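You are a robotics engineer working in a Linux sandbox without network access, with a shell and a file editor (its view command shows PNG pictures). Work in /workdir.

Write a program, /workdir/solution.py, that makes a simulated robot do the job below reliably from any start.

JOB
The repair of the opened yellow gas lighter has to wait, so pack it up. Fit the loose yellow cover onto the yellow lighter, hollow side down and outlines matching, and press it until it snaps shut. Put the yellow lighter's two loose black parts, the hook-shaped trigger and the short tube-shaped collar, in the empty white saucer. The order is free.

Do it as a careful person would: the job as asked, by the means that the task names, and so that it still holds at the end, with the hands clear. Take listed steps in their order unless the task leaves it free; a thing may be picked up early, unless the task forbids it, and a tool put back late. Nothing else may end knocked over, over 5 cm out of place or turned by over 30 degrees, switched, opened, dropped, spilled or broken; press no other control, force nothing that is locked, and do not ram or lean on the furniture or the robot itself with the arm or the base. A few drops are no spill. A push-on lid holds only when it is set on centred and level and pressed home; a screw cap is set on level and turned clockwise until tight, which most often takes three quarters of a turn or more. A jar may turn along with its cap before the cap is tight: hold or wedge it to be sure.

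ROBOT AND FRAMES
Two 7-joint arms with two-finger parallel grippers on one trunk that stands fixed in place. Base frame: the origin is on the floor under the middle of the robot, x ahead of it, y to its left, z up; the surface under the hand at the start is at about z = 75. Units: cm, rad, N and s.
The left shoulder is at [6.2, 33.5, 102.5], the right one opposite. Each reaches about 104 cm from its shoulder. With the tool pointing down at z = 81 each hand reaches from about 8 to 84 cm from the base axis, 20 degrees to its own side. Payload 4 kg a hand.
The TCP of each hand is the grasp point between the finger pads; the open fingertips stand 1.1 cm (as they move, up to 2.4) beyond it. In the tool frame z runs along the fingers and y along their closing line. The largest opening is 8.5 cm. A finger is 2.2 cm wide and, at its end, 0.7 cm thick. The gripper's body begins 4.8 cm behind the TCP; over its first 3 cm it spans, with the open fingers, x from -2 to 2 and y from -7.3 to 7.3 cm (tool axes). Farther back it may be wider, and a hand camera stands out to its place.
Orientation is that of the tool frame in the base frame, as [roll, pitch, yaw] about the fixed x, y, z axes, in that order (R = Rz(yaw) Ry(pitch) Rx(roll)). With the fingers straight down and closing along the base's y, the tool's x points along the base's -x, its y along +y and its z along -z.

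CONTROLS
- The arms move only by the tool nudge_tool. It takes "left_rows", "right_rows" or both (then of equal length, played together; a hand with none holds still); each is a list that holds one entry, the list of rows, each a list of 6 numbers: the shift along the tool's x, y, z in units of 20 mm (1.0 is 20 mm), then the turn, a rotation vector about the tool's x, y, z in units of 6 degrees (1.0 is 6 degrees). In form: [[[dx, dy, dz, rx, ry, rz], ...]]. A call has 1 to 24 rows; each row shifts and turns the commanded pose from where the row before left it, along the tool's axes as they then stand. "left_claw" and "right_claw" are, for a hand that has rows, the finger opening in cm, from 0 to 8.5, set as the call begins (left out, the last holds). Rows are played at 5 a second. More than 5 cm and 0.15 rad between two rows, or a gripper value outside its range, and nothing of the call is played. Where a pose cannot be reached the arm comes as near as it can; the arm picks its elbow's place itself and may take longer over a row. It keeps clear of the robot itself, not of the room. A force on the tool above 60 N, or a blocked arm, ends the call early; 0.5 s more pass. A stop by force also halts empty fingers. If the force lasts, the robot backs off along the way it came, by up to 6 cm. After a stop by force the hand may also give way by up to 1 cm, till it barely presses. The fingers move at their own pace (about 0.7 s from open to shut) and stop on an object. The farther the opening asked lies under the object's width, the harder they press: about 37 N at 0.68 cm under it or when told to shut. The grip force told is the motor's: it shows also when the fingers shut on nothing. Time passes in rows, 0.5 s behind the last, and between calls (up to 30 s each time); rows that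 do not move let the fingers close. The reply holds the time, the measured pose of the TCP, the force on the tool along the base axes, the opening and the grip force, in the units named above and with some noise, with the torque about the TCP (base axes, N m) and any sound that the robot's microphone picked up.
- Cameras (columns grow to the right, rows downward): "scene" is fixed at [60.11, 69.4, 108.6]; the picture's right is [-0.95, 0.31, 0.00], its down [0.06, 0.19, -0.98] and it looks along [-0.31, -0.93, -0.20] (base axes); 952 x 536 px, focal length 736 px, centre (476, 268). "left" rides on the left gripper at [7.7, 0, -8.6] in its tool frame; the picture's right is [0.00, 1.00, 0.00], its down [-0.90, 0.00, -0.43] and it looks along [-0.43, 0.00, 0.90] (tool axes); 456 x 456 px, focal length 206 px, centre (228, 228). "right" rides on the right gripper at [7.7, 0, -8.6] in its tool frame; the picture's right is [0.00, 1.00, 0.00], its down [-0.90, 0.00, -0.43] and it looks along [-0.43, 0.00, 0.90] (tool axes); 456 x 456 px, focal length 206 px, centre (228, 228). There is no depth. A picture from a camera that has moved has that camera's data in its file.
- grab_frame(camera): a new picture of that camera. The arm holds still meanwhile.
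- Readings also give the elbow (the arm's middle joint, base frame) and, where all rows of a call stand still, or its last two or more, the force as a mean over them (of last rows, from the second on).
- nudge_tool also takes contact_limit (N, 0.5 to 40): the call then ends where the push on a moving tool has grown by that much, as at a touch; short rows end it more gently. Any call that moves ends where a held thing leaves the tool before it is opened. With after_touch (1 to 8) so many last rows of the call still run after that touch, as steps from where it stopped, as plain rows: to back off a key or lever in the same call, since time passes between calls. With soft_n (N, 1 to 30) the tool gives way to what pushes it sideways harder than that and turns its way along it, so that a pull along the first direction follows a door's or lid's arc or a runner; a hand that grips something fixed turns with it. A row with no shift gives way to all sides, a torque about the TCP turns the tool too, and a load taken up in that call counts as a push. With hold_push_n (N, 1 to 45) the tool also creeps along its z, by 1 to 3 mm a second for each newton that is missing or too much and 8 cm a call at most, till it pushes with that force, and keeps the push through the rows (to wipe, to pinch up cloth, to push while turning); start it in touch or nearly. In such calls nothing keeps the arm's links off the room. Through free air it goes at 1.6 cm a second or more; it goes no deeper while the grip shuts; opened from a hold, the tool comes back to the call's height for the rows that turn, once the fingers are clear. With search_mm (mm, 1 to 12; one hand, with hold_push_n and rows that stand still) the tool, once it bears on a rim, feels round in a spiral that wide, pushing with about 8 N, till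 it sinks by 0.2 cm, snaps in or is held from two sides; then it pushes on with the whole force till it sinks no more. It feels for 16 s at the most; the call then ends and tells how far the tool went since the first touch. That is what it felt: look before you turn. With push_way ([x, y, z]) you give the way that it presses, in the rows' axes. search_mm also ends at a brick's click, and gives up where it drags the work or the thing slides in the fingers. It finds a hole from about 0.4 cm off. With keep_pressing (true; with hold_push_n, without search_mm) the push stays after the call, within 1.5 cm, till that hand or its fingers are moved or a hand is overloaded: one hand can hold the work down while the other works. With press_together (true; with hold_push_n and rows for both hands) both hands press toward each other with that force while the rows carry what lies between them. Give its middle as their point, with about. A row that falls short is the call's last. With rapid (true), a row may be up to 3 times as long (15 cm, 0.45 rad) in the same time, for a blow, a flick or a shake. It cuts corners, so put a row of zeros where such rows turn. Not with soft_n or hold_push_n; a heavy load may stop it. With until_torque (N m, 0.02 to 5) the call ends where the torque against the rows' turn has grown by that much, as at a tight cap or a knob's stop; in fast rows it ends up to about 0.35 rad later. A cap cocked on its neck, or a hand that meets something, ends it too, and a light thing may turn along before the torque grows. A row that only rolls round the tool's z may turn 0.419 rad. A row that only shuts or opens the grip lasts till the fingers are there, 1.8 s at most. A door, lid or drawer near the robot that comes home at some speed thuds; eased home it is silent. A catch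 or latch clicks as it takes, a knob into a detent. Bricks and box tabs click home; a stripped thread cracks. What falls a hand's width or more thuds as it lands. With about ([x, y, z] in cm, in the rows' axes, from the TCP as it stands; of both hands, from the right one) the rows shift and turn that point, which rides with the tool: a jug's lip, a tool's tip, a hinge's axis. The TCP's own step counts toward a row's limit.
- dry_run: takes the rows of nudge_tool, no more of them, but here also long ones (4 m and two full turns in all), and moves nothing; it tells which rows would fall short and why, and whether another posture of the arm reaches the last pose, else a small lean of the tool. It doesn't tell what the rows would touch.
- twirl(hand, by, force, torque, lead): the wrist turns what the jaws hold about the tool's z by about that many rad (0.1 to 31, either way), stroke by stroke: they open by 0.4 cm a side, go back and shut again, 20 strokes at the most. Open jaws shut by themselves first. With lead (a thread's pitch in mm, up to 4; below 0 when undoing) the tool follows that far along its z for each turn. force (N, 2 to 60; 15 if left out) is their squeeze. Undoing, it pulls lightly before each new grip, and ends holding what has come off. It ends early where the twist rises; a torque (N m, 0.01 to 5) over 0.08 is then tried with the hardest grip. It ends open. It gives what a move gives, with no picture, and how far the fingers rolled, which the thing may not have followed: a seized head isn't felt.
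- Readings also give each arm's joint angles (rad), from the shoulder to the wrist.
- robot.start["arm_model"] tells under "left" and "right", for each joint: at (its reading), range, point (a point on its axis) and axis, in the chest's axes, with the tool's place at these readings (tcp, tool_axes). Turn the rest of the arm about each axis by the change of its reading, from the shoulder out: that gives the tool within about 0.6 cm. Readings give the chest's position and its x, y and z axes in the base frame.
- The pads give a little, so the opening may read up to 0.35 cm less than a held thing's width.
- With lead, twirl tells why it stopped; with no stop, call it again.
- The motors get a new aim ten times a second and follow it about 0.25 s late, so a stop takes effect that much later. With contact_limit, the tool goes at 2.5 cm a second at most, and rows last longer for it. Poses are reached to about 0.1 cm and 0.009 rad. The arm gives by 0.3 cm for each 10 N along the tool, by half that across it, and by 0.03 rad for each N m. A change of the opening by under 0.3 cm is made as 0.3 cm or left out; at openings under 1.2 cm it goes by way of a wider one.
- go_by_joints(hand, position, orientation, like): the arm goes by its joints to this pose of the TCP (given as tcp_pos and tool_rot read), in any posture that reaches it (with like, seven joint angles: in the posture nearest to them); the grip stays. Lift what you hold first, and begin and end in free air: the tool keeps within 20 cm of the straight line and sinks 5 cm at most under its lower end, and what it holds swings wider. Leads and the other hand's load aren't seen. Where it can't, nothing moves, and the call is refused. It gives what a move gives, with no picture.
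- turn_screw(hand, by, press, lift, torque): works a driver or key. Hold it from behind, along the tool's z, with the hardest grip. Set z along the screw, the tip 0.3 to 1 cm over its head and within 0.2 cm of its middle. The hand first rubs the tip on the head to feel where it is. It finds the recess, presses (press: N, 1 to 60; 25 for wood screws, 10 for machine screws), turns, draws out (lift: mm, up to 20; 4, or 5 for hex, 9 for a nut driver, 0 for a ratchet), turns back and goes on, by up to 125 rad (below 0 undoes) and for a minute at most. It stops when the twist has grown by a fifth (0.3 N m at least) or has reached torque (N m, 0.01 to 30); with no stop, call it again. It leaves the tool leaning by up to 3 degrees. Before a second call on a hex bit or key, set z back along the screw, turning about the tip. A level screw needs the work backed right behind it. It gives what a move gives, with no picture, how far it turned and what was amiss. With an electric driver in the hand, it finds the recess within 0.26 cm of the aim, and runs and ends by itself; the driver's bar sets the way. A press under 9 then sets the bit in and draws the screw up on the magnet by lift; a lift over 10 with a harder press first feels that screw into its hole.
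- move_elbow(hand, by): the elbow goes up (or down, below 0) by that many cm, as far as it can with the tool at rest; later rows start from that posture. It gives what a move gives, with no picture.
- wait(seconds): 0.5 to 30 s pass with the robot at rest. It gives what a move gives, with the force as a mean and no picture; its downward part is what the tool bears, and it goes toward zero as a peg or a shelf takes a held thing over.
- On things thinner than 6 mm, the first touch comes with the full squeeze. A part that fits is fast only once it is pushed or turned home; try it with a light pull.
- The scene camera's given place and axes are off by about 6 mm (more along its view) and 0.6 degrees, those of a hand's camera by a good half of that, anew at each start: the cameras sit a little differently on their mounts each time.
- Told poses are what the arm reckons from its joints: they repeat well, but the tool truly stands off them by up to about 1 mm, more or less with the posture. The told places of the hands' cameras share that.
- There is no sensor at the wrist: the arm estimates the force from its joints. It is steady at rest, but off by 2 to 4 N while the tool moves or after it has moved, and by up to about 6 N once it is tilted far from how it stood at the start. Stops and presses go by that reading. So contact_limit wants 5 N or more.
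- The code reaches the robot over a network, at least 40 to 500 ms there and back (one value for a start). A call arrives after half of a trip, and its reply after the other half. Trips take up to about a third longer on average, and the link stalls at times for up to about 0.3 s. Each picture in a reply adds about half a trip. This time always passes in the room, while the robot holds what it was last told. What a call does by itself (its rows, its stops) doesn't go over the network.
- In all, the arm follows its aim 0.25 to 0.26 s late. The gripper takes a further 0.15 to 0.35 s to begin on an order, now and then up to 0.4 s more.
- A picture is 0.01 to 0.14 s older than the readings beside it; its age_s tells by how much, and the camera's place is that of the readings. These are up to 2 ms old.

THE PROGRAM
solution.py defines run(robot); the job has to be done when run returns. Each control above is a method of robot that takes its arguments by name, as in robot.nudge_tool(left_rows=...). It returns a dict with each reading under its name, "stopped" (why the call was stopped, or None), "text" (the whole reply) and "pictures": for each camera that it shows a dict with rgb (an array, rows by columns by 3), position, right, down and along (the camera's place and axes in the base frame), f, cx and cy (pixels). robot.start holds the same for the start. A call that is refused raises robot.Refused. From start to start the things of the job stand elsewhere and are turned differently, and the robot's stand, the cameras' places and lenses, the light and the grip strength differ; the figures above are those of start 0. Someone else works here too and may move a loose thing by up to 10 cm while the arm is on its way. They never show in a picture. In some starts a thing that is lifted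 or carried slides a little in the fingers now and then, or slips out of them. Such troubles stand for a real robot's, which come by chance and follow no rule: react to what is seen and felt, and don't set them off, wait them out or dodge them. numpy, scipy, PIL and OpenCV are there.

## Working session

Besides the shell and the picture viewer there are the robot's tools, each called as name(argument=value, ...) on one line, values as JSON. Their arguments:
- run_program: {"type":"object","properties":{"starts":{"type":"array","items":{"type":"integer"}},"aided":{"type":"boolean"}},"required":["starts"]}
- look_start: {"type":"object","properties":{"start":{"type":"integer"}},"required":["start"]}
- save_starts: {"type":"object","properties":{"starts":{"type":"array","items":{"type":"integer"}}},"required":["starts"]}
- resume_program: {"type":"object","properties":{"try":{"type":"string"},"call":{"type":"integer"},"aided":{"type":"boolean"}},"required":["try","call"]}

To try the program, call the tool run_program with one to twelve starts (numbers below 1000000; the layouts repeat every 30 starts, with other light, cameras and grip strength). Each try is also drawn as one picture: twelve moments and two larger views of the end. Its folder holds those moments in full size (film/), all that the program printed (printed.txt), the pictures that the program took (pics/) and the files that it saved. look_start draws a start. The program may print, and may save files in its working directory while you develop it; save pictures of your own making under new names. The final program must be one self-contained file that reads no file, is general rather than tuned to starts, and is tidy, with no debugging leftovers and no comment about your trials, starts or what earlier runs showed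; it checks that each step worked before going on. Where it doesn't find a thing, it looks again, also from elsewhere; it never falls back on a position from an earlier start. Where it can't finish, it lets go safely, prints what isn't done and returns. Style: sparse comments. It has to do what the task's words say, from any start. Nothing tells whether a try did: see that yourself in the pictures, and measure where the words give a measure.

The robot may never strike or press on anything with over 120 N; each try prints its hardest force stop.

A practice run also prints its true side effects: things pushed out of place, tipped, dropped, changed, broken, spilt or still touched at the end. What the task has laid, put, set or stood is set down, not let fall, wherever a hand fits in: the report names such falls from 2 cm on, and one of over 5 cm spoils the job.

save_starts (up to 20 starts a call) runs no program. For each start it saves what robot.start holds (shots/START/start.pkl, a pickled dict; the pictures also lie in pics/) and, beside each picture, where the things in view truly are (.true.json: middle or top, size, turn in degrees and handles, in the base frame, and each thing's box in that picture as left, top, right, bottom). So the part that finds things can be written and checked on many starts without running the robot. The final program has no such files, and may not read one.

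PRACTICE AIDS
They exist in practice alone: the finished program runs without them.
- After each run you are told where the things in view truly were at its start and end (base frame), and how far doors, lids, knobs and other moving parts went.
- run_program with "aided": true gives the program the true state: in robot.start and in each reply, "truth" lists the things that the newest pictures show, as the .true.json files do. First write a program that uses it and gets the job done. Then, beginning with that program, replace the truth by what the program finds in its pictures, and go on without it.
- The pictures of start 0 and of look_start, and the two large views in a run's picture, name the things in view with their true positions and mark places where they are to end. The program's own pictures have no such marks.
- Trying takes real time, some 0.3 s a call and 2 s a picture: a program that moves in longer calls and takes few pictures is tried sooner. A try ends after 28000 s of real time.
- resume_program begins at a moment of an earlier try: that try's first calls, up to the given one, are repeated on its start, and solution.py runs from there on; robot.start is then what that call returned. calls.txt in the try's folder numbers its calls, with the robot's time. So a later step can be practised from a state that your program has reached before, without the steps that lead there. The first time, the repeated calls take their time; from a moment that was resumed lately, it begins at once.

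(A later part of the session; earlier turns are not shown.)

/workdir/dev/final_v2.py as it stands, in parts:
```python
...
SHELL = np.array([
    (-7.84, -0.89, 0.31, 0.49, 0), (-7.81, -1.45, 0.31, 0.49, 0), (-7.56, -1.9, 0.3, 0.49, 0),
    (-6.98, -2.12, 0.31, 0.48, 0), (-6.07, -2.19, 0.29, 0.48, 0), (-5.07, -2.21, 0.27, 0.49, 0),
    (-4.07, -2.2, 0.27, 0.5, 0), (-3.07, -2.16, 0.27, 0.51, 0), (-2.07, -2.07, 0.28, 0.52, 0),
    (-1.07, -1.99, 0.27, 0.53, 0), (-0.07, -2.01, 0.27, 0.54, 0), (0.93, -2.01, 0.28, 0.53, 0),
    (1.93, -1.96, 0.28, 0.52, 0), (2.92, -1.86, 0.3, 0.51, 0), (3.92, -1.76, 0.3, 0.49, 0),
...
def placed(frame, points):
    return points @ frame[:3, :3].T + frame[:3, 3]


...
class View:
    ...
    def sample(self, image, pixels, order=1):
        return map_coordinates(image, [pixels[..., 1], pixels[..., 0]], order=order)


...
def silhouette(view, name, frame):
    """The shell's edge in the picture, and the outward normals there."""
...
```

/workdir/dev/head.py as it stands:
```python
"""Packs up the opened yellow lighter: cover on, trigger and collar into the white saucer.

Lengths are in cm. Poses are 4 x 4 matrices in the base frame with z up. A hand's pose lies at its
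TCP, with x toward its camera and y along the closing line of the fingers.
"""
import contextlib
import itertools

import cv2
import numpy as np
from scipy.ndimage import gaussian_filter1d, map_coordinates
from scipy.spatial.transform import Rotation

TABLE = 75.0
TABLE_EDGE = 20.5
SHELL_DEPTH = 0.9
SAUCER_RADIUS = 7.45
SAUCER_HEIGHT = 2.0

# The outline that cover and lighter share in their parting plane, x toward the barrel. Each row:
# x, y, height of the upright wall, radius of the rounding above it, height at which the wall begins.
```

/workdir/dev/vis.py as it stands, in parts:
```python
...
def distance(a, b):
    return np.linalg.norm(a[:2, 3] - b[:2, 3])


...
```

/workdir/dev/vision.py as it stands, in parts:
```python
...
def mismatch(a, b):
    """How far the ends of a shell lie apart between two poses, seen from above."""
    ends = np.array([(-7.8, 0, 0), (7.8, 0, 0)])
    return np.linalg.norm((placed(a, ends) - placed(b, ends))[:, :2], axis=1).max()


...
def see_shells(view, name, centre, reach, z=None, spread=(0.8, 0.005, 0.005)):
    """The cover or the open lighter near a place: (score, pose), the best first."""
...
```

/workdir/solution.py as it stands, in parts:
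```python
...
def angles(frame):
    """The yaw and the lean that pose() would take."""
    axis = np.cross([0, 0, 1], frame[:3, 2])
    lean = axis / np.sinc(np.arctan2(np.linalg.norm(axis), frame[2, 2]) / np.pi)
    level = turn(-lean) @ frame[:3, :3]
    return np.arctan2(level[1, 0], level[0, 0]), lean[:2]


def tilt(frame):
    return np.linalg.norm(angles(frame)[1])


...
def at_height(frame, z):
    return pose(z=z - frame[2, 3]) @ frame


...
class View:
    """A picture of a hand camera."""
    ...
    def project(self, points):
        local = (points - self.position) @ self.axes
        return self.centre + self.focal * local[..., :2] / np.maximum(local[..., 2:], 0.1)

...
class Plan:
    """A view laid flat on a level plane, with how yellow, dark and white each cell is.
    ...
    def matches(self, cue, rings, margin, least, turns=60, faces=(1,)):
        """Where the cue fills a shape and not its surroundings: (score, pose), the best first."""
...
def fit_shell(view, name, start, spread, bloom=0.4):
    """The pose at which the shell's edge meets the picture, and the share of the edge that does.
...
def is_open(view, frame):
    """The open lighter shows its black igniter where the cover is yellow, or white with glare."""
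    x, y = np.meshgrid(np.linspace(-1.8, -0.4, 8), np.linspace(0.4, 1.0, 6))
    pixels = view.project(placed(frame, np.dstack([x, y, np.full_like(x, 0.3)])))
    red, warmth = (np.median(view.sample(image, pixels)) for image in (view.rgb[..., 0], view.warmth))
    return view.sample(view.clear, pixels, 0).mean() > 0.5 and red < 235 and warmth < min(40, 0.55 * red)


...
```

View /workdir/dev/v032.png

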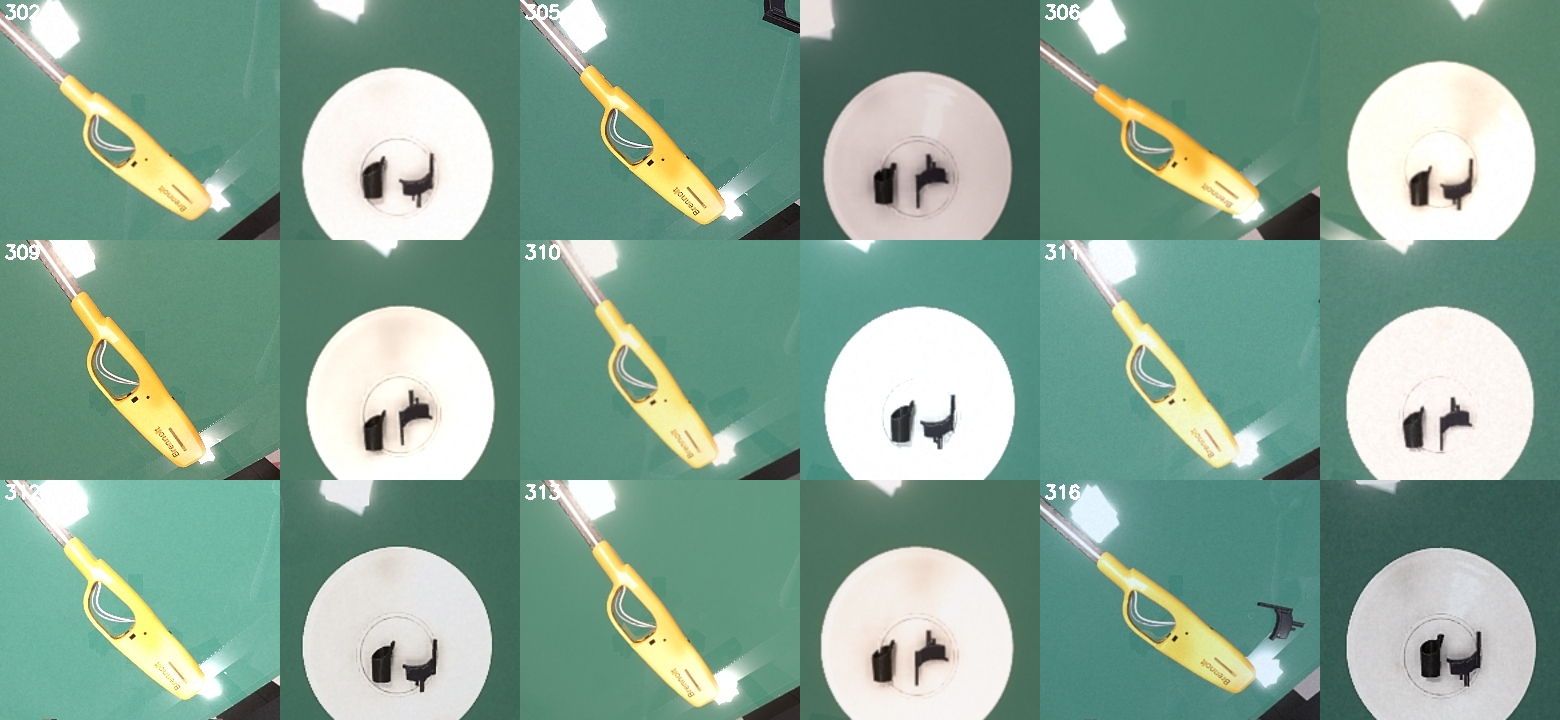

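View /workdir/dev/v033.png

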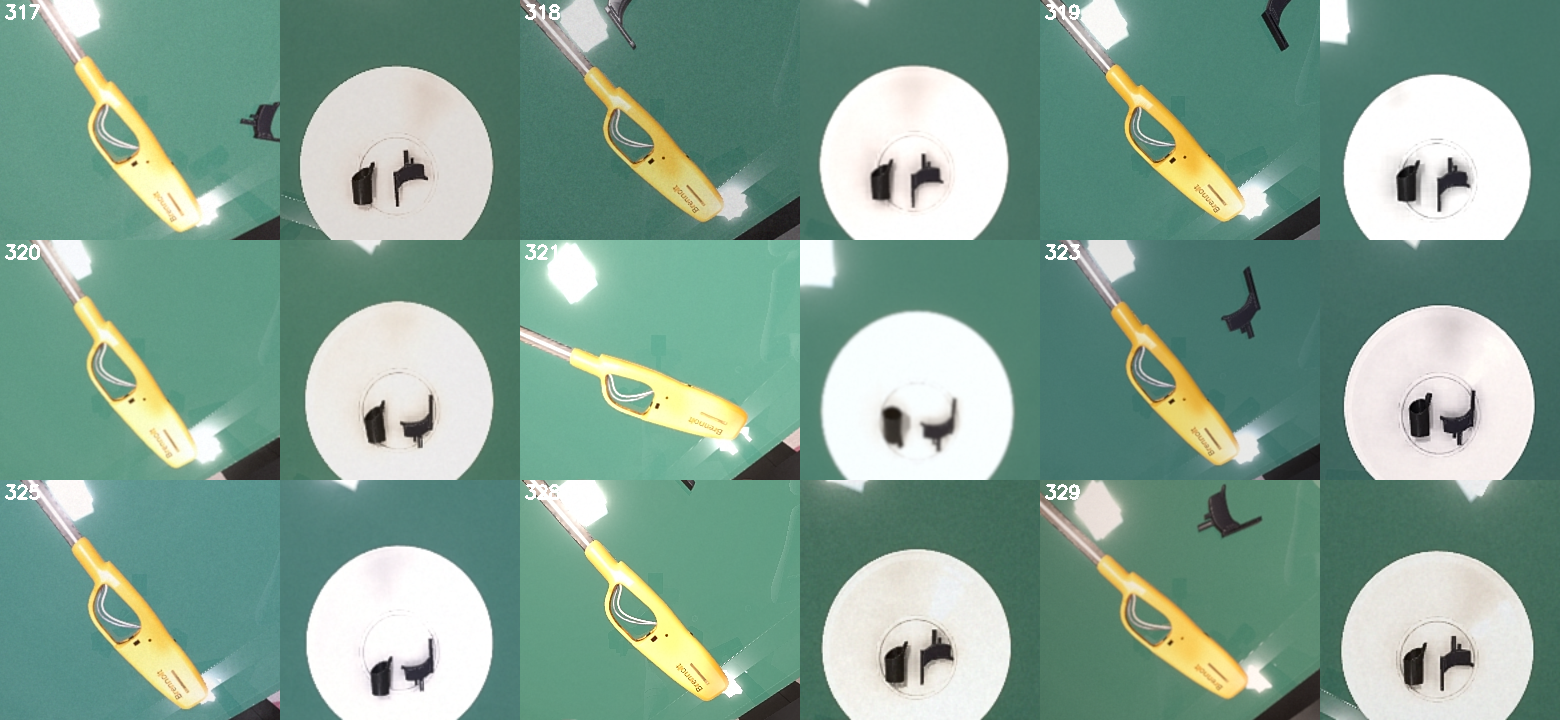

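View /workdir/dev/v.png

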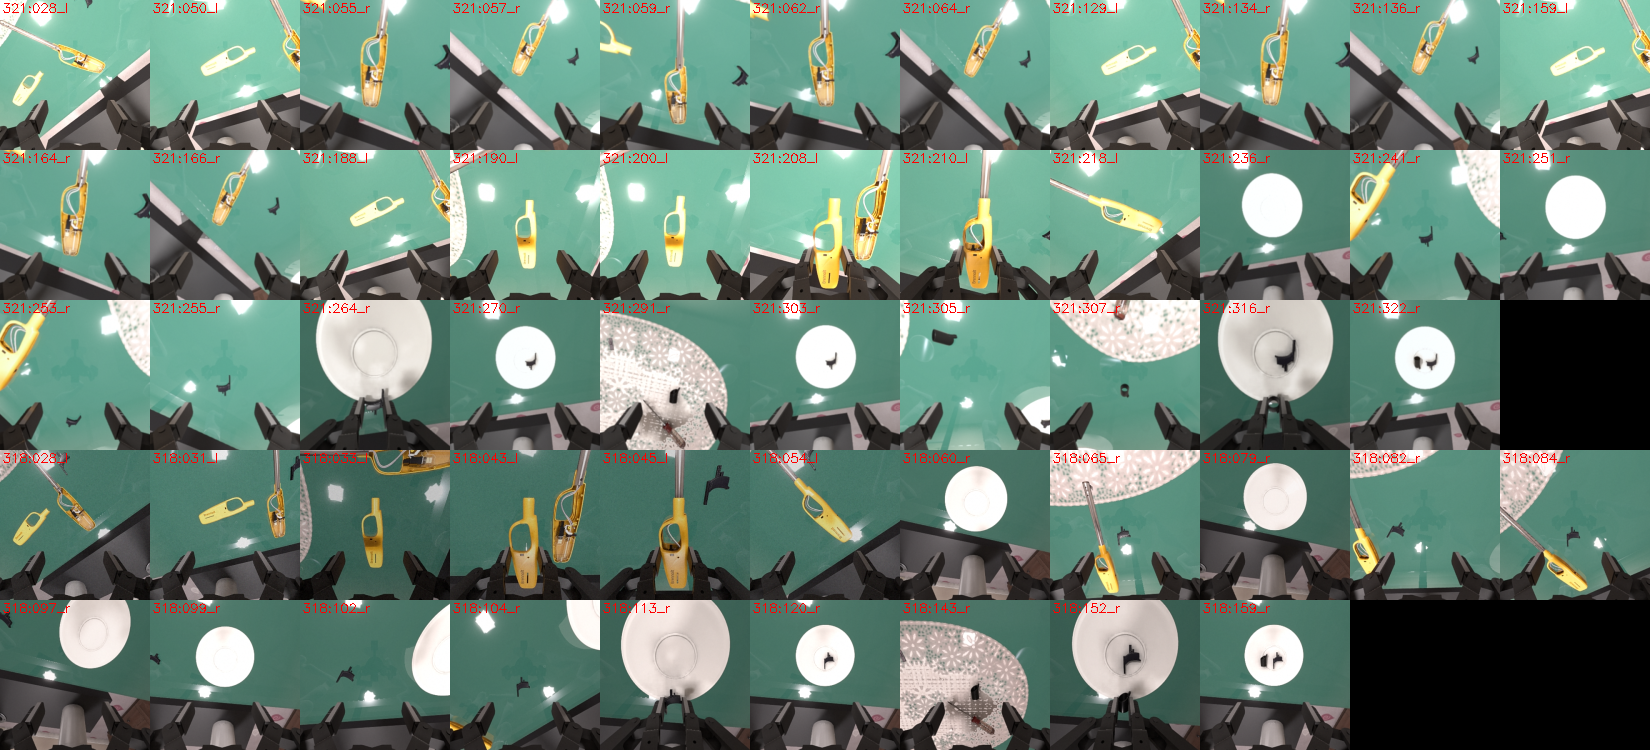

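```bash
cd /workdir && cat > dev/ld.py <<'E'
import cv2,numpy as np,glob,json,importlib.util,sys
def load(path='/workdir/solution.py',name='s'):
    spec=importlib.util.spec_from_file_location(name,path);S=importlib.util.module_from_spec(spec);spec.loader.exec_module(S);return S
def view(S,p,opening=8.5):
    j=json.load(open(p[:-3]+'json')); j['rgb']=cv2.imread(p)[...,::-1]
    return S.View(j,opening)
E
python3 - <<'E'
import sys; sys.path.insert(0,'dev')
from ld import *
S=load()
d='runs/033_start321/pics/'
ts=[]
for n,c in (('028_left',(42,18.7)),('050_left',(42,18.7)),('129_left',(42,18.7)),('188_left',(42,18.7)),('190_left',(42,18.7)),('055_right',(38,2)),('057_right',(38,2)),('059_right',(38,2))):
    v=view(S,d+n+'.png'); c=np.array(c)
    for name in ('cover','lighter'):
        z=75+(0.9 if name=='lighter' else 0)
        plan=S.Plan(v,z+(0.4 if name=='cover' else -0.1),0.25,c,25)
        out=[]
        for sc,fr in plan.matches(plan.yellow,[S.SHELL,S.FINGER_HOLE],1.2,0.2)[:3]:
            f,sh=S.fit_shell(v,name,S.at_height(fr,z),(0.8,0.1,0.1) if name=='cover' else (0.8,.005,.005))
            out.append((round(float(sc),2),np.round(f[:3,3],1).tolist(),round(float(np.degrees(S.angles(f)[0]))),round(float(S.tilt(f)),2),round(float(sh),2),bool(S.is_open(v,f))))
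        print(n,name,out)
    im=cv2.imread(d+n+'.png'); ts.append(im[30:330,80:380])
    px=v.project(np.array([[42.5,21,75.8]]))[0].astype(int)
    if 'left' in n: print('  rgb',v.rgb[px[1],px[0]], v.table_level)
cv2.imwrite('dev/v.png',np.vstack([np.hstack(ts[:4]),np.hstack(ts[4:])]))
E
```

```text
028_left cover [(0.84, [36.9, 0.8, 75.1], 20, 0.08, 0.75, True), (0.57, [42.3, 18.7, 74.7], -90, 0.02, 0.98, False), (0.54, [30.1, -1.9, 74.6], -165, 0.09, 0.2, False)]
028_left lighter [(0.83, [36.8, 0.8, 75.3], 20, 0.0, 0.64, True), (0.57, [42.2, 18.2, 75.7], -90, 0.0, 0.89, False), (0.54, [30.2, -2.0, 75.3], -162, 0.0, 0.17, False)]
  rgb [255. 255. 218.] 195.0
050_left cover [(0.81, [36.6, 0.0, 74.2], 19, 0.07, 0.68, True), (0.49, [30.4, -1.9, 75.0], -167, 0.03, 0.18, False), (0.46, [34.5, -0.7, 74.6], 29, 0.31, 0.42, False)]
050_left lighter [(0.8, [36.9, 0.7, 75.5], 20, 0.0, 0.93, True), (0.49, [30.5, -1.3, 76.2], -167, 0.0, 0.22, False), (0.44, [36.9, 0.7, 75.5], 20, 0.0, 0.0, True)]
  rgb [255. 255. 240.] 199.0
129_left cover [(0.81, [36.6, -0.0, 74.1], 19, 0.06, 0.69, True), (0.48, [30.4, -1.9, 75.0], -169, 0.08, 0.2, False), (0.46, [34.4, -0.9, 74.4], 29, 0.31, 0.43, False)]
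129_left lighter [(0.79, [36.9, 0.7, 75.5], 20, 0.0, 0.9, True), (0.48, [30.6, -1.2, 76.3], -166, 0.0, 0.2, False), (0.44, [36.9, 0.7, 75.5], 20, 0.0, 0.0, True)]
  rgb [255. 255. 240.] 196.0
188_left cover [(0.82, [36.7, 0.2, 74.4], 20, 0.03, 0.71, True), (0.68, [42.3, 18.4, 74.7], -90, 0.03, 1.0, False), (0.51, [30.3, -2.0, 74.9], -167, 0.03, 0.18, False)]
188_left lighter [(0.81, [37.0, 0.7, 75.5], 20, 0.0, 0.99, True), (0.67, [42.3, 18.5, 75.2], -90, 0.0, 1.0, False), (0.51, [30.5, -1.3, 76.2], -166, 0.0, 0.21, False)]
  rgb [255. 254. 219.] 180.0
190_left cover [(0.88, [42.1, 18.8, 74.8], -90, 0.0, 0.91, False), (0.61, [41.8, 25.4, 75.1], 88, 0.17, 0.13, False), (0.46, [42.2, 17.0, 75.4], -89, 0.32, 0.45, False)]
190_left lighter [(0.84, [42.1, 18.7, 75.4], -90, 0.0, 0.79, False), (0.59, [42.1, 25.6, 76.2], 83, 0.0, 0.19, False), (0.46, [42.1, 18.7, 75.3], -90, 0.0, 0.0, False)]
  rgb [255. 255. 178.] 181.0
055_right cover [(0.8, [37.3, 1.2, 75.7], 20, 0.03, 0.82, True), (0.55, [30.9, -2.0, 75.5], -155, 0.1, 0.19, False), (0.53, [33.9, -0.4, 75.2], 20, 0.29, 0.34, False)]
055_right lighter [(0.81, [37.2, 1.1, 76.3], 20, 0.01, 0.96, True), (0.54, [30.9, -2.1, 75.9], -153, 0.0, 0.21, False), (0.53, [36.8, 0.9, 75.7], 20, 0.0, 0.0, True)]
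057_right cover [(0.84, [37.1, 1.1, 75.8], 20, 0.08, 0.91, True), (0.56, [30.7, -2.2, 75.5], -154, 0.02, 0.19, False), (0.51, [34.7, -0.1, 75.0], 20, 0.18, 0.27, False)]
057_right lighter [(0.85, [37.1, 1.1, 76.1], 20, 0.0, 0.98, True), (0.56, [30.7, -2.2, 76.0], -154, 0.0, 0.21, False), (0.49, [36.6, 0.8, 75.7], 20, 0.0, 0.0, True)]
059_right cover [(0.79, [37.2, 1.1, 75.9], 20, 0.02, 0.82, True), (0.55, [34.3, -0.3, 75.5], 19, 0.26, 0.4, False), (0.52, [30.9, -2.0, 75.7], -154, 0.09, 0.21, False)]
059_right lighter [(0.8, [37.2, 1.1, 76.3], 20, 0.01, 0.99, True), (0.53, [30.9, -2.1, 76.1], -154, 0.0, 0.21, False), (0.51, [33.1, -0.8, 75.2], 19, 0.0, 0.18, False)]
```

View /workdir/dev/v.png

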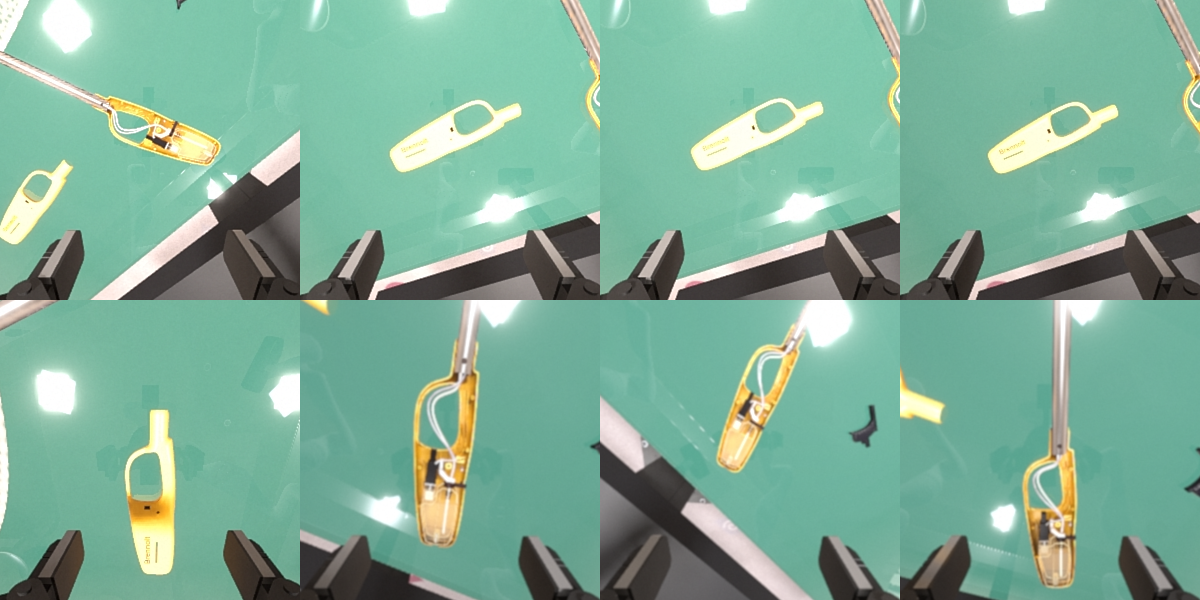

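```bash
cd /workdir && ls dev shots | tr '\n' ' '; echo; ls runs | wc -l; cat dev/build.sh; python3 - <<'E'
import sys; sys.path.insert(0,'dev')
from ld import *
S=load()
rows=[]
for d in sorted(glob.glob('runs/*')):
    lv={'left':[],'right':[]}
    for p in sorted(glob.glob(d+'/pics/*.png')):
        side=p[:-4].split('_')[-1]
        if side=='scene': continue
        j=json.load(open(p[:-3]+'json'))
        if not 97<j['position'][2]<102: continue
        im=cv2.imread(p).astype(np.float32); r,g=im[...,2],im[...,1]
        t=g[g>1.15*r+10]
        if t.size>2000: lv[side].append(np.median(t))
    for s in lv:
        if lv[s]: rows.append((max(lv[s]),min(lv[s]),d.split('/')[1],s))
seen={}
for r in rows: seen[(r[2].split('start')[1],r[3])]=r
rows=sorted(seen.values())
print(len(rows)); print(np.percentile([r[0] for r in rows],[0,10,25,50,75,90,95,100]))
print(rows[-10:]); print(sorted(rows,key=lambda r:r[1])[:6])
E
```

```text
dev: a1.py ba.pkl ba.py ba0.py ba2.pkl ba2.py build.sh core.py ends.py final_v1.py final_v2.py head.py hook.py ld.py lib0.py lib1.py m_left0.png m_left1.png m_right0.png m_right1.png m_scene0.png m_scene1.png mont.py motion.py motion_v1.py motion_v2.py outline0.pkl rect.py show.py strip.py sum.py t1.py t10.py t11.py t12.py t13.py t14.py t15.py t16.py t17.py t2.py t3.py t4.py t5.py t6.py t7.py t8.py t9.py tables.txt truth.py v.png v032.png v033.png vis.py vision.py vision_v1.py x1.py x2.py x3.py x4.py  shots: 0 1 10 11 12 13 14 15 16 17 18 19 2 20 21 22 23 24 25 26 27 28 29 3 4 5 6 7 8 9 
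150
cd /workdir
cat dev/head.py dev/tables.txt dev/vision.py > dev/vis.py
cat dev/vis.py dev/motion.py > dev/core.py
if [ "$1" = final ]; then cp dev/core.py solution.py; else cat dev/core.py dev/hook.py $1 > solution.py; fi
python3 -c "import ast;ast.parse(open('/workdir/solution.py').read())"
180
[ 94.  107.9 118.  131.  147.  155.  163.1 207. ]
[(np.float32(163.0), np.float32(151.0), '020_start15', 'left'), (np.float32(165.0), np.float32(143.0), '029_start117', 'right'), (np.float32(168.0), np.float32(153.0), '022_start110', 'right'), (np.float32(169.0), np.float32(152.0), '032_start313', 'left'), (np.float32(169.0), np.float32(158.0), '022_start110', 'left'), (np.float32(169.0), np.float32(159.0), '013_start2', 'left'), (np.float32(172.0), np.float32(131.0), '021_start3', 'left'), (np.float32(180.0), np.float32(129.0), '033_start321', 'right'), (np.float32(200.0), np.float32(180.0), '033_start321', 'left'), (np.float32(207.0), np.float32(190.0), '032_start312', 'left')]
[(np.float32(94.0), np.float32(79.0), '032_start316', 'right'), (np.float32(99.0), np.float32(81.0), '030_start217', 'right'), (np.float32(100.0), np.float32(88.0), '022_start104', 'right'), (np.float32(95.0), np.float32(89.0), '032_start305', 'right'), (np.float32(112.0), np.float32(90.0), '024_start121', 'right'), (np.float32(108.0), np.float32(91.0), '022_start102', 'right')]
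```

```bash
cd /workdir && nproc && cmp <(cat dev/head.py dev/tables.txt dev/vision.py dev/motion.py) dev/final_v2.py && echo sources_match && cat > dev/r1.py <<'E'
import sys,os; sys.path.insert(0,'/workdir/dev')
os.environ['OMP_NUM_THREADS']='1'; os.environ['OPENBLAS_NUM_THREADS']='1'
from ld import *
import pickle, multiprocessing as mp
cv2.setNumThreads(1)
S=load('/workdir/dev/final_v2.py')
def job(d):
    ps=[p for p in sorted(glob.glob(d+'/pics/*.png')) if 'scene' not in p and not p.split('/')[-1].startswith('000')]
    out=[]; ref={}
    for p in ps:
        z=json.load(open(p[:-3]+'json'))['position'][2]
        if z<90.5: break
        kind='survey' if z>105 else 'look' if z>97 else 'hover'
        out.append((p,kind))
        if kind!='survey':
            v=view(S,p); c=v.position[:2]+3*v.axes[:2,2]
            for n in ('cover','lighter'):
                f=S.see_shells(v,n,c,16)
                if f and f[0][0]>1.5: ref.setdefault(n,[]).append(f[0][1])
    return d,out,ref
if __name__=='__main__':
    ds=[d for d in sorted(glob.glob('/workdir/runs/*')) if int(d.split('start')[1])>=100 and not d.split('/')[-1].startswith('031') and len(open(d+'/calls.txt').readlines())>95]
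    seen={}
    for d in ds: seen.setdefault(d.split('start')[1],d)
    with mp.Pool() as P: R=P.map(job,list(seen.values()))
    keep=[]
    for d,out,ref in R:
        ok=len(ref)==2 and all(S.mismatch(f,ref[n][-1])<1.5 for n in ref for f in ref[n])
        if ok: keep.append((d,out,{n:ref[n][-1] for n in ref}))
        else: print('skip',d,{n:[np.round(f[:2,3],1).tolist() for f in ref[n]] for n in ref})
    print(len(keep)); pickle.dump(keep,open('/workdir/dev/reg.pkl','wb'))
E
time python3 dev/r1.py
```

```text
2
sources_match
skip /workdir/runs/024_start123 {'cover': [[43.6, 28.1], [43.6, 28.5], [42.6, 27.5], [35.0, 22.1], [35.0, 21.9]], 'lighter': [[38.5, 14.9], [38.6, 15.3], [38.6, 15.4], [38.5, 15.2]]}
skip /workdir/runs/030_start236 {'cover': [[42.5, 29.0], [42.3, 28.8], [42.6, 29.0], [32.2, 17.5]], 'lighter': [[35.4, 12.3], [35.3, 12.2]]}
skip /workdir/runs/032_start305 {'cover': [[42.3, 19.2], [42.2, 19.0], [42.7, 19.1], [33.9, 13.1], [34.0, 13.2]], 'lighter': [[37.3, 5.9], [37.3, 5.8], [37.2, 5.6], [37.3, 5.7]]}
skip /workdir/runs/032_start310 {'cover': [[37.4, 28.5], [37.5, 28.4], [37.4, 28.8], [34.5, 26.5], [34.5, 26.5]], 'lighter': [[32.3, 15.3], [32.4, 15.2], [32.3, 15.4], [32.3, 15.4]]}
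56
real	2m27.038s
user	4m28.681s
sys	0m0.308s
```

```bash
cd /workdir && cat > dev/r2.py <<'E'
import sys,os; sys.path.insert(0,'/workdir/dev')
os.environ['OMP_NUM_THREADS']='1'; os.environ['OPENBLAS_NUM_THREADS']='1'
from ld import *
import pickle, multiprocessing as mp, collections
cv2.setNumThreads(1)
S=load(sys.argv[1])
levels=[int(a) for a in sys.argv[3].split(',')]
kinds=sys.argv[2].split(',')
def gview(p,level):
    j=json.load(open(p[:-3]+'json')); im=cv2.imread(p)[...,::-1]
    j['rgb']=im; v=S.View(j,8.5)
    if level:
        j['rgb']=np.clip(im*(level/v.table_level),0,255).round(); v=S.View(j,8.5)
    return v
def job(item):
    d,pics,ref=item; res=[]
    for p,kind in pics:
        if kind not in kinds: continue
        for level in levels:
            v=gview(p,level)
            for n in ('cover','lighter'):
                px=v.project(S.placed(ref[n],S.SHELL[:,:3]*(1,1,0)))
                vis=(v.sample(v.clear,px,0)>0).mean()
                if kind=='survey':
                    f=S.see_shells(v,n,v.position[:2]+15*v.axes[:2,2],32)
                else:
                    lean=0.1 if n=='cover' else 0.005
                    f=S.see_shells(v,n,v.position[:2]+v.axes[:2,2]*2,16,spread=(0.8,lean,lean))
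                    if np.linalg.norm(ref[n][:2,3]-v.position[:2])>17: vis=min(vis,0.5)
                good=[s for s,fr in f if S.mismatch(fr,ref[n])<2.0]
                bad=[(round(float(s),2),np.round(fr[:2,3],1).tolist(),round(float(S.tilt(fr)),2)) for s,fr in f if S.mismatch(fr,ref[n])>=2.0]
                res.append((p,kind,level,n,vis,bool(good),bad))
    return res
if __name__=='__main__':
    R=pickle.load(open('/workdir/dev/reg.pkl','rb'))
    step=int(sys.argv[4]) if len(sys.argv)>4 else 1
    R=[r for i,r in enumerate(R) if i%step==0 or r[0][-3:] in ('321','312')]
    with mp.Pool(2) as P: res=sum(P.map(job,R,1),[])
    pickle.dump(res,open('/workdir/dev/r2.pkl','wb'))
    T=collections.defaultdict(lambda:[0,0,0,0])
    for p,kind,level,n,vis,good,bad in res:
        t=T[kind,n,level]; t[3]+=1
        if vis>0.97: t[0]+=good; t[1]+=1
        t[2]+=bool(bad)
    for k in sorted(T): print(k,'found %d/%d false %d of %d'%tuple(T[k]))
E
time python3 dev/r2.py dev/final_v2.py look,hover 0,70,190,215 2
```

```text
('hover', 'cover', 0) found 30/30 false 5 of 35
('hover', 'cover', 70) found 30/30 false 2 of 35
('hover', 'cover', 190) found 30/30 false 11 of 35
('hover', 'cover', 215) found 30/30 false 13 of 35
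('hover', 'lighter', 0) found 5/5 false 0 of 35
('hover', 'lighter', 70) found 5/5 false 0 of 35
('hover', 'lighter', 190) found 5/5 false 0 of 35
('hover', 'lighter', 215) found 5/5 false 0 of 35
('look', 'cover', 0) found 44/47 false 31 of 65
('look', 'cover', 70) found 33/47 false 30 of 65
('look', 'cover', 190) found 43/47 false 31 of 65
('look', 'cover', 215) found 31/47 false 34 of 65
('look', 'lighter', 0) found 55/55 false 0 of 65
('look', 'lighter', 70) found 55/55 false 7 of 65
('look', 'lighter', 190) found 55/55 false 1 of 65
('look', 'lighter', 215) found 55/55 false 0 of 65
real	4m13.027s
user	7m55.052s
sys	0m0.567s
```

```bash
cd /workdir && cat > dev/r3.py <<'E'
import sys,os; sys.path.insert(0,'/workdir/dev')
os.environ['OMP_NUM_THREADS']='1'; os.environ['OPENBLAS_NUM_THREADS']='1'
from ld import *
import pickle, multiprocessing as mp
cv2.setNumThreads(1)
S=load('/workdir/dev/final_v2.py')
def job(p):
    v=view(S,p); c=v.position[:2]+2*v.axes[:2,2]
    plan=S.Plan(v,75.4,0.25,c,21); out=[]
    for sc,fr in plan.matches(plan.yellow,[S.SHELL,S.FINGER_HOLE],1.2,0.35):
        f,sh=S.fit_shell(v,'cover',S.at_height(fr,75),(0.8,0.1,0.1))
        if sh>0.4 and not S.is_open(v,f): out.append((p,float(sc),float(sh),f))
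    return out
if __name__=='__main__':
    ps=[]; seen=set()
    for p in sorted(glob.glob('/workdir/runs/*/pics/*_left.png')+glob.glob('/workdir/runs/*/pics/*_right.png')):
        if p.split('/')[-1].startswith('000'): continue
        j=json.load(open(p[:-3]+'json'))
        if not 90.5<j['position'][2]<102: continue
        key=(p.split('/')[3].split('start')[1],tuple(np.round(j['position'],1)))
        if key in seen: continue
        im=cv2.imread(p).astype(int)
        if ((im[...,2]-im[...,0]>60)&(im[...,1]-im[...,0]>30)).sum()<1200: continue
        seen.add(key); ps.append(p)
    print(len(ps),flush=True)
    with mp.Pool(2) as P: R=sum(P.map(job,ps,4),[])
    pickle.dump(R,open('/workdir/dev/r3.pkl','wb')); print(len(R))
E
time python3 dev/r3.py
```

```text
978
1239
real	5m0.357s
user	9m43.179s
sys	0m0.577s
```

```bash
cd /workdir && cat > dev/r4.py <<'E'
import sys; sys.path.insert(0,'/workdir/dev')
from ld import *
import pickle
S=load('/workdir/dev/final_v2.py')
R=pickle.load(open('dev/r3.pkl','rb'))
x,y=np.meshgrid(np.linspace(-7,0,15),np.linspace(-1.4,0.6,5))
def plain(v,f):
    px=v.project(S.placed(f,np.dstack([x,y,np.full_like(x,0.8)])))
    cl=v.sample(v.clear,px,0)>0
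    red=v.sample(v.rgb[...,0],px); w=v.sample(v.warmth,px)
    ok=(w>np.minimum(40,0.4*red))|(red>235)
    return (ok[cl].mean() if cl.any() else 1), cl.mean()
rows=[];cache={}
for p,sc,sh,f in R:
    if p not in cache: cache={p:view(S,p)}
    v=cache[p]; rows.append((*plain(v,f),sc,sh,S.tilt(f),p,f))
pickle.dump(rows,open('dev/r4.pkl','wb'))
A=np.array([r[:5] for r in rows])
bins=[0,.5,.6,.7,.75,.8,.85,.9,.95,1.01]
print('plain bins',bins)
for lo,hi in ((.4,.45),(.45,.5),(.5,.55),(.55,.6),(.6,.7),(.7,.8),(.8,1.1)):
    m=(A[:,3]>=lo)&(A[:,3]<hi); print('share',lo,hi,np.histogram(A[m,0],bins)[0])
E
python3 dev/r4.py
```

```text
plain bins [0, 0.5, 0.6, 0.7, 0.75, 0.8, 0.85, 0.9, 0.95, 1.01]
share 0.4 0.45 [  0   0   0   2   0   1  28  67 139]
share 0.45 0.5 [  0   0   0   0   1   5  14  50 116]
share 0.5 0.55 [ 0  0  0  0  0  1  4  5 53]
share 0.55 0.6 [ 0  0  0  0  0  1  5  6 26]
share 0.6 0.7 [ 0  0  0  0  0  0  1  1 62]
share 0.7 0.8 [ 0  0  0  0  0  0  0  0 36]
share 0.8 1.1 [  0   1   0   0   0   0   0   1 613]
```

```bash
cd /workdir && cat > dev/r5.py <<'E'
import sys; sys.path.insert(0,'/workdir/dev')
from ld import *
import pickle
S=load('/workdir/dev/final_v2.py')
rows=pickle.load(open('dev/r4.pkl','rb'))
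def tile(r):
    p,f=r[5],r[6]; v=view(S,p); im=cv2.resize(cv2.imread(p),None,fx=2,fy=2)
    px,_=S.silhouette(v,'cover',f)
    for q in px: cv2.circle(im,tuple((2*q+0.5).round().astype(int).tolist()),1,(255,0,0),-1)
    c=(2*px.mean(0)).astype(int); h=int(max(np.ptp(px,axis=0))*1.35)
    im=cv2.copyMakeBorder(im,600,600,600,600,0)[c[1]-h+600:c[1]+h+600,c[0]-h+600:c[0]+h+600]
    im=cv2.resize(im,(230,230),interpolation=cv2.INTER_AREA)
    cv2.putText(im,'p%.2f s%.2f sh%.2f t%.2f'%(r[0],r[2],r[3],r[4]),(2,12),0,0.42,(0,0,255),1)
    cv2.putText(im,p.split('/')[3][:12]+' '+p.split('/')[-1][:5],(2,225),0,0.42,(0,0,255),1)
    return im
def sheet(sel,n=7):
    ts=[tile(r) for r in sel]
    while len(ts)%n: ts.append(0*ts[0])
    cv2.imwrite('dev/v.png',np.vstack([np.hstack(ts[i:i+n]) for i in range(0,len(ts),n)]))
if __name__=='__main__':
    rng=np.random.default_rng(0)
    a=[r for r in rows if r[3]<0.55]; b=[r for r in rows if 0.55<=r[3]<0.7]
    sheet([a[i] for i in rng.choice(len(a),14,replace=False)]+[b[i] for i in rng.choice(len(b),14,replace=False)])
E
python3 dev/r5.py
```

```text
(no output)
```

View /workdir/dev/v.png

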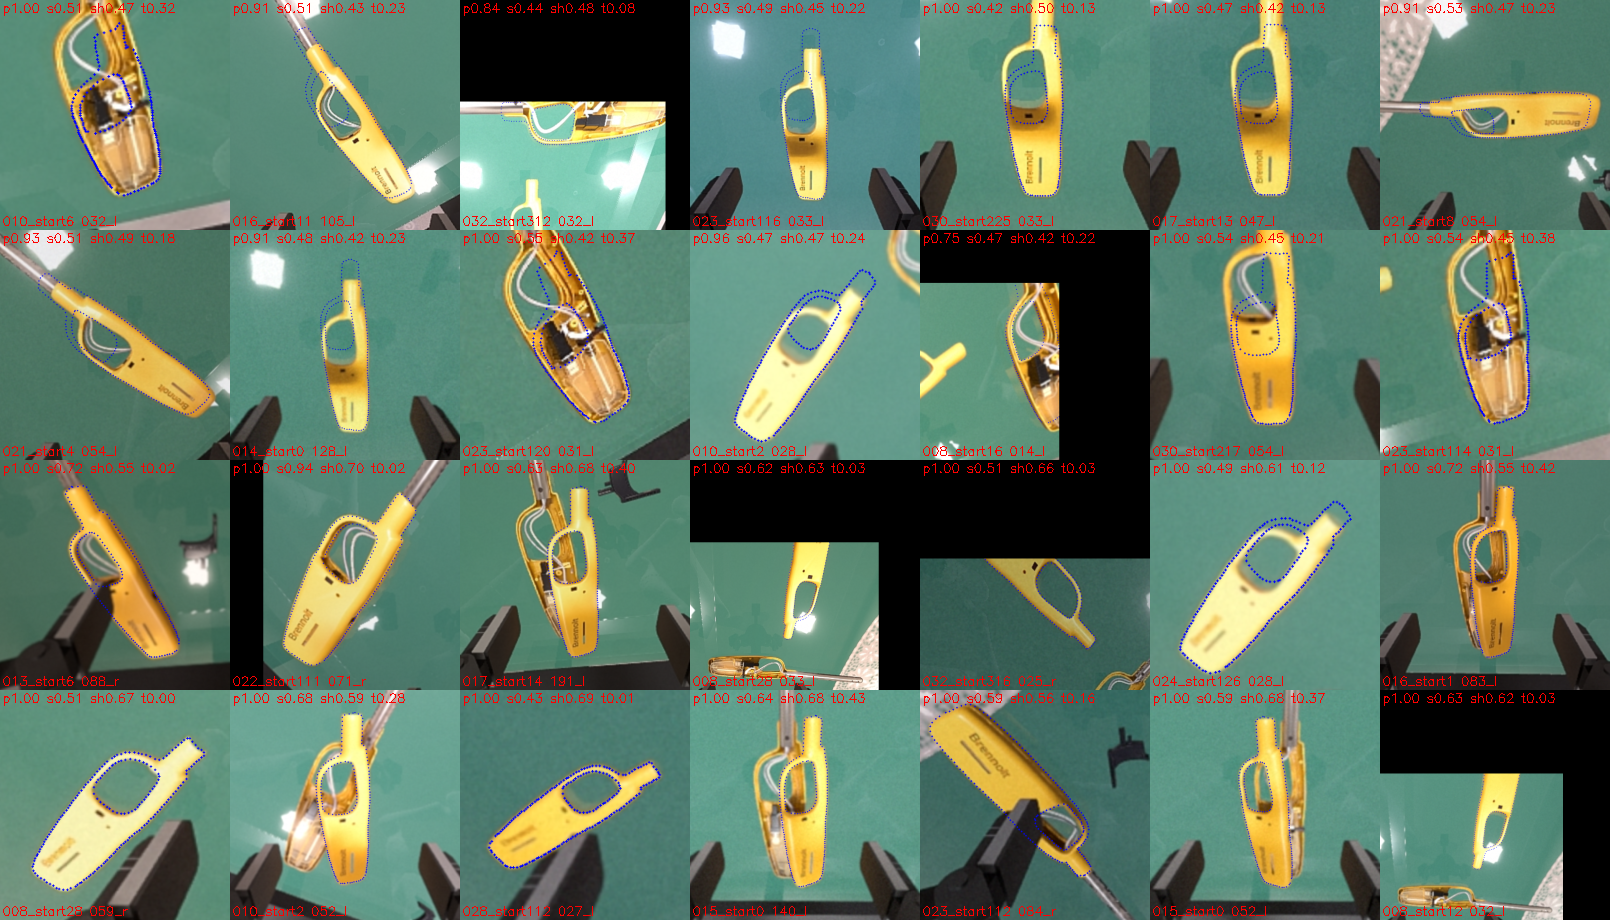

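```bash
cd /workdir && cat > dev/r6.py <<'E'
from r5 import *
import collections
by=collections.defaultdict(list)
for r in rows: by[r[5]].append(r)
top=[]
for p,rs in by.items():
    for r in rs:
        if not any(o[2]+o[3]>r[2]+r[3] and S.distance(o[6],r[6])<4 for o in rs): top.append(r)
A=np.array([(r[3],abs(r[6][2,0])) for r in top])
bins=[0,.03,.06,.09,.12,.15,.18,.21,.25,.3,1]
print('slope bins',bins)
for lo,hi in ((.4,.45),(.45,.5),(.5,.55),(.55,.6),(.6,.7),(.7,.8),(.8,1.1)):
    m=(A[:,0]>=lo)&(A[:,0]<hi); print('share',lo,hi,np.histogram(A[m,1],bins)[0])
a=[r for r in top if r[3]<0.55 and abs(r[6][2,0])<0.18]; b=[r for r in top if r[3]>=0.55 and abs(r[6][2,0])>0.12]
print(len(a),len(b)); print([round(abs(r[6][2,0]),2) for r in a+b])
sheet((a+b)[:35])
E
python3 dev/r6.py
```

```text
slope bins [0, 0.03, 0.06, 0.09, 0.12, 0.15, 0.18, 0.21, 0.25, 0.3, 1]
share 0.4 0.45 [ 3  7  0  2  0  0  6  6  4 71]
share 0.45 0.5 [11  5  6  2  1  2  0  0  3 31]
share 0.5 0.55 [14  8  1  0  0  4  2  0  0  0]
share 0.55 0.6 [5 5 2 2 5 3 0 0 0 0]
share 0.6 0.7 [48  7  2  0  0  0  0  0  0  0]
share 0.7 0.8 [28  0  3  1  0  0  0  0  0  0]
share 0.8 1.1 [582  32   1   0   0   0   0   0   0   0]
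66 8
[np.float64(0.03), np.float64(0.0), np.float64(0.05), np.float64(0.08), np.float64(0.05), np.float64(0.05), np.float64(0.03), np.float64(0.05), np.float64(0.05), np.float64(0.0), np.float64(0.18), np.float64(0.02), np.float64(0.11), np.float64(0.02), np.float64(0.11), np.float64(0.01), np.float64(0.01), np.float64(0.03), np.float64(0.06), np.float64(0.01), np.float64(0.04), np.float64(0.03), np.float64(0.12), np.float64(0.01), np.float64(0.01), np.float64(0.1), np.float64(0.08), np.float64(0.17), np.float64(0.03), np.float64(0.02), np.float64(0.02), np.float64(0.04), np.float64(0.17), np.float64(0.01), np.float64(0.16), np.float64(0.04), np.float64(0.17), np.float64(0.05), np.float64(0.06), np.float64(0.01), np.float64(0.01), np.float64(0.04), np.float64(0.02), np.float64(0.01), np.float64(0.05), np.float64(0.08), np.float64(0.01), np.float64(0.05), np.float64(0.02), np.float64(0.02), np.float64(0.05), np.float64(0.04), np.float64(0.06), np.float64(0.04), np.float64(0.15), np.float64(0.01), np.float64(0.05), np.float64(0.06), np.float64(0.0), np.float64(0.01), np.float64(0.07), np.float64(0.02), np.float64(0.06), np.float64(0.12), np.float64(0.02), np.float64(0.06), np.float64(0.15), np.float64(0.16), np.float64(0.15), np.float64(0.14), np.float64(0.14), np.float64(0.15), np.float64(0.15), np.float64(0.13)]
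```

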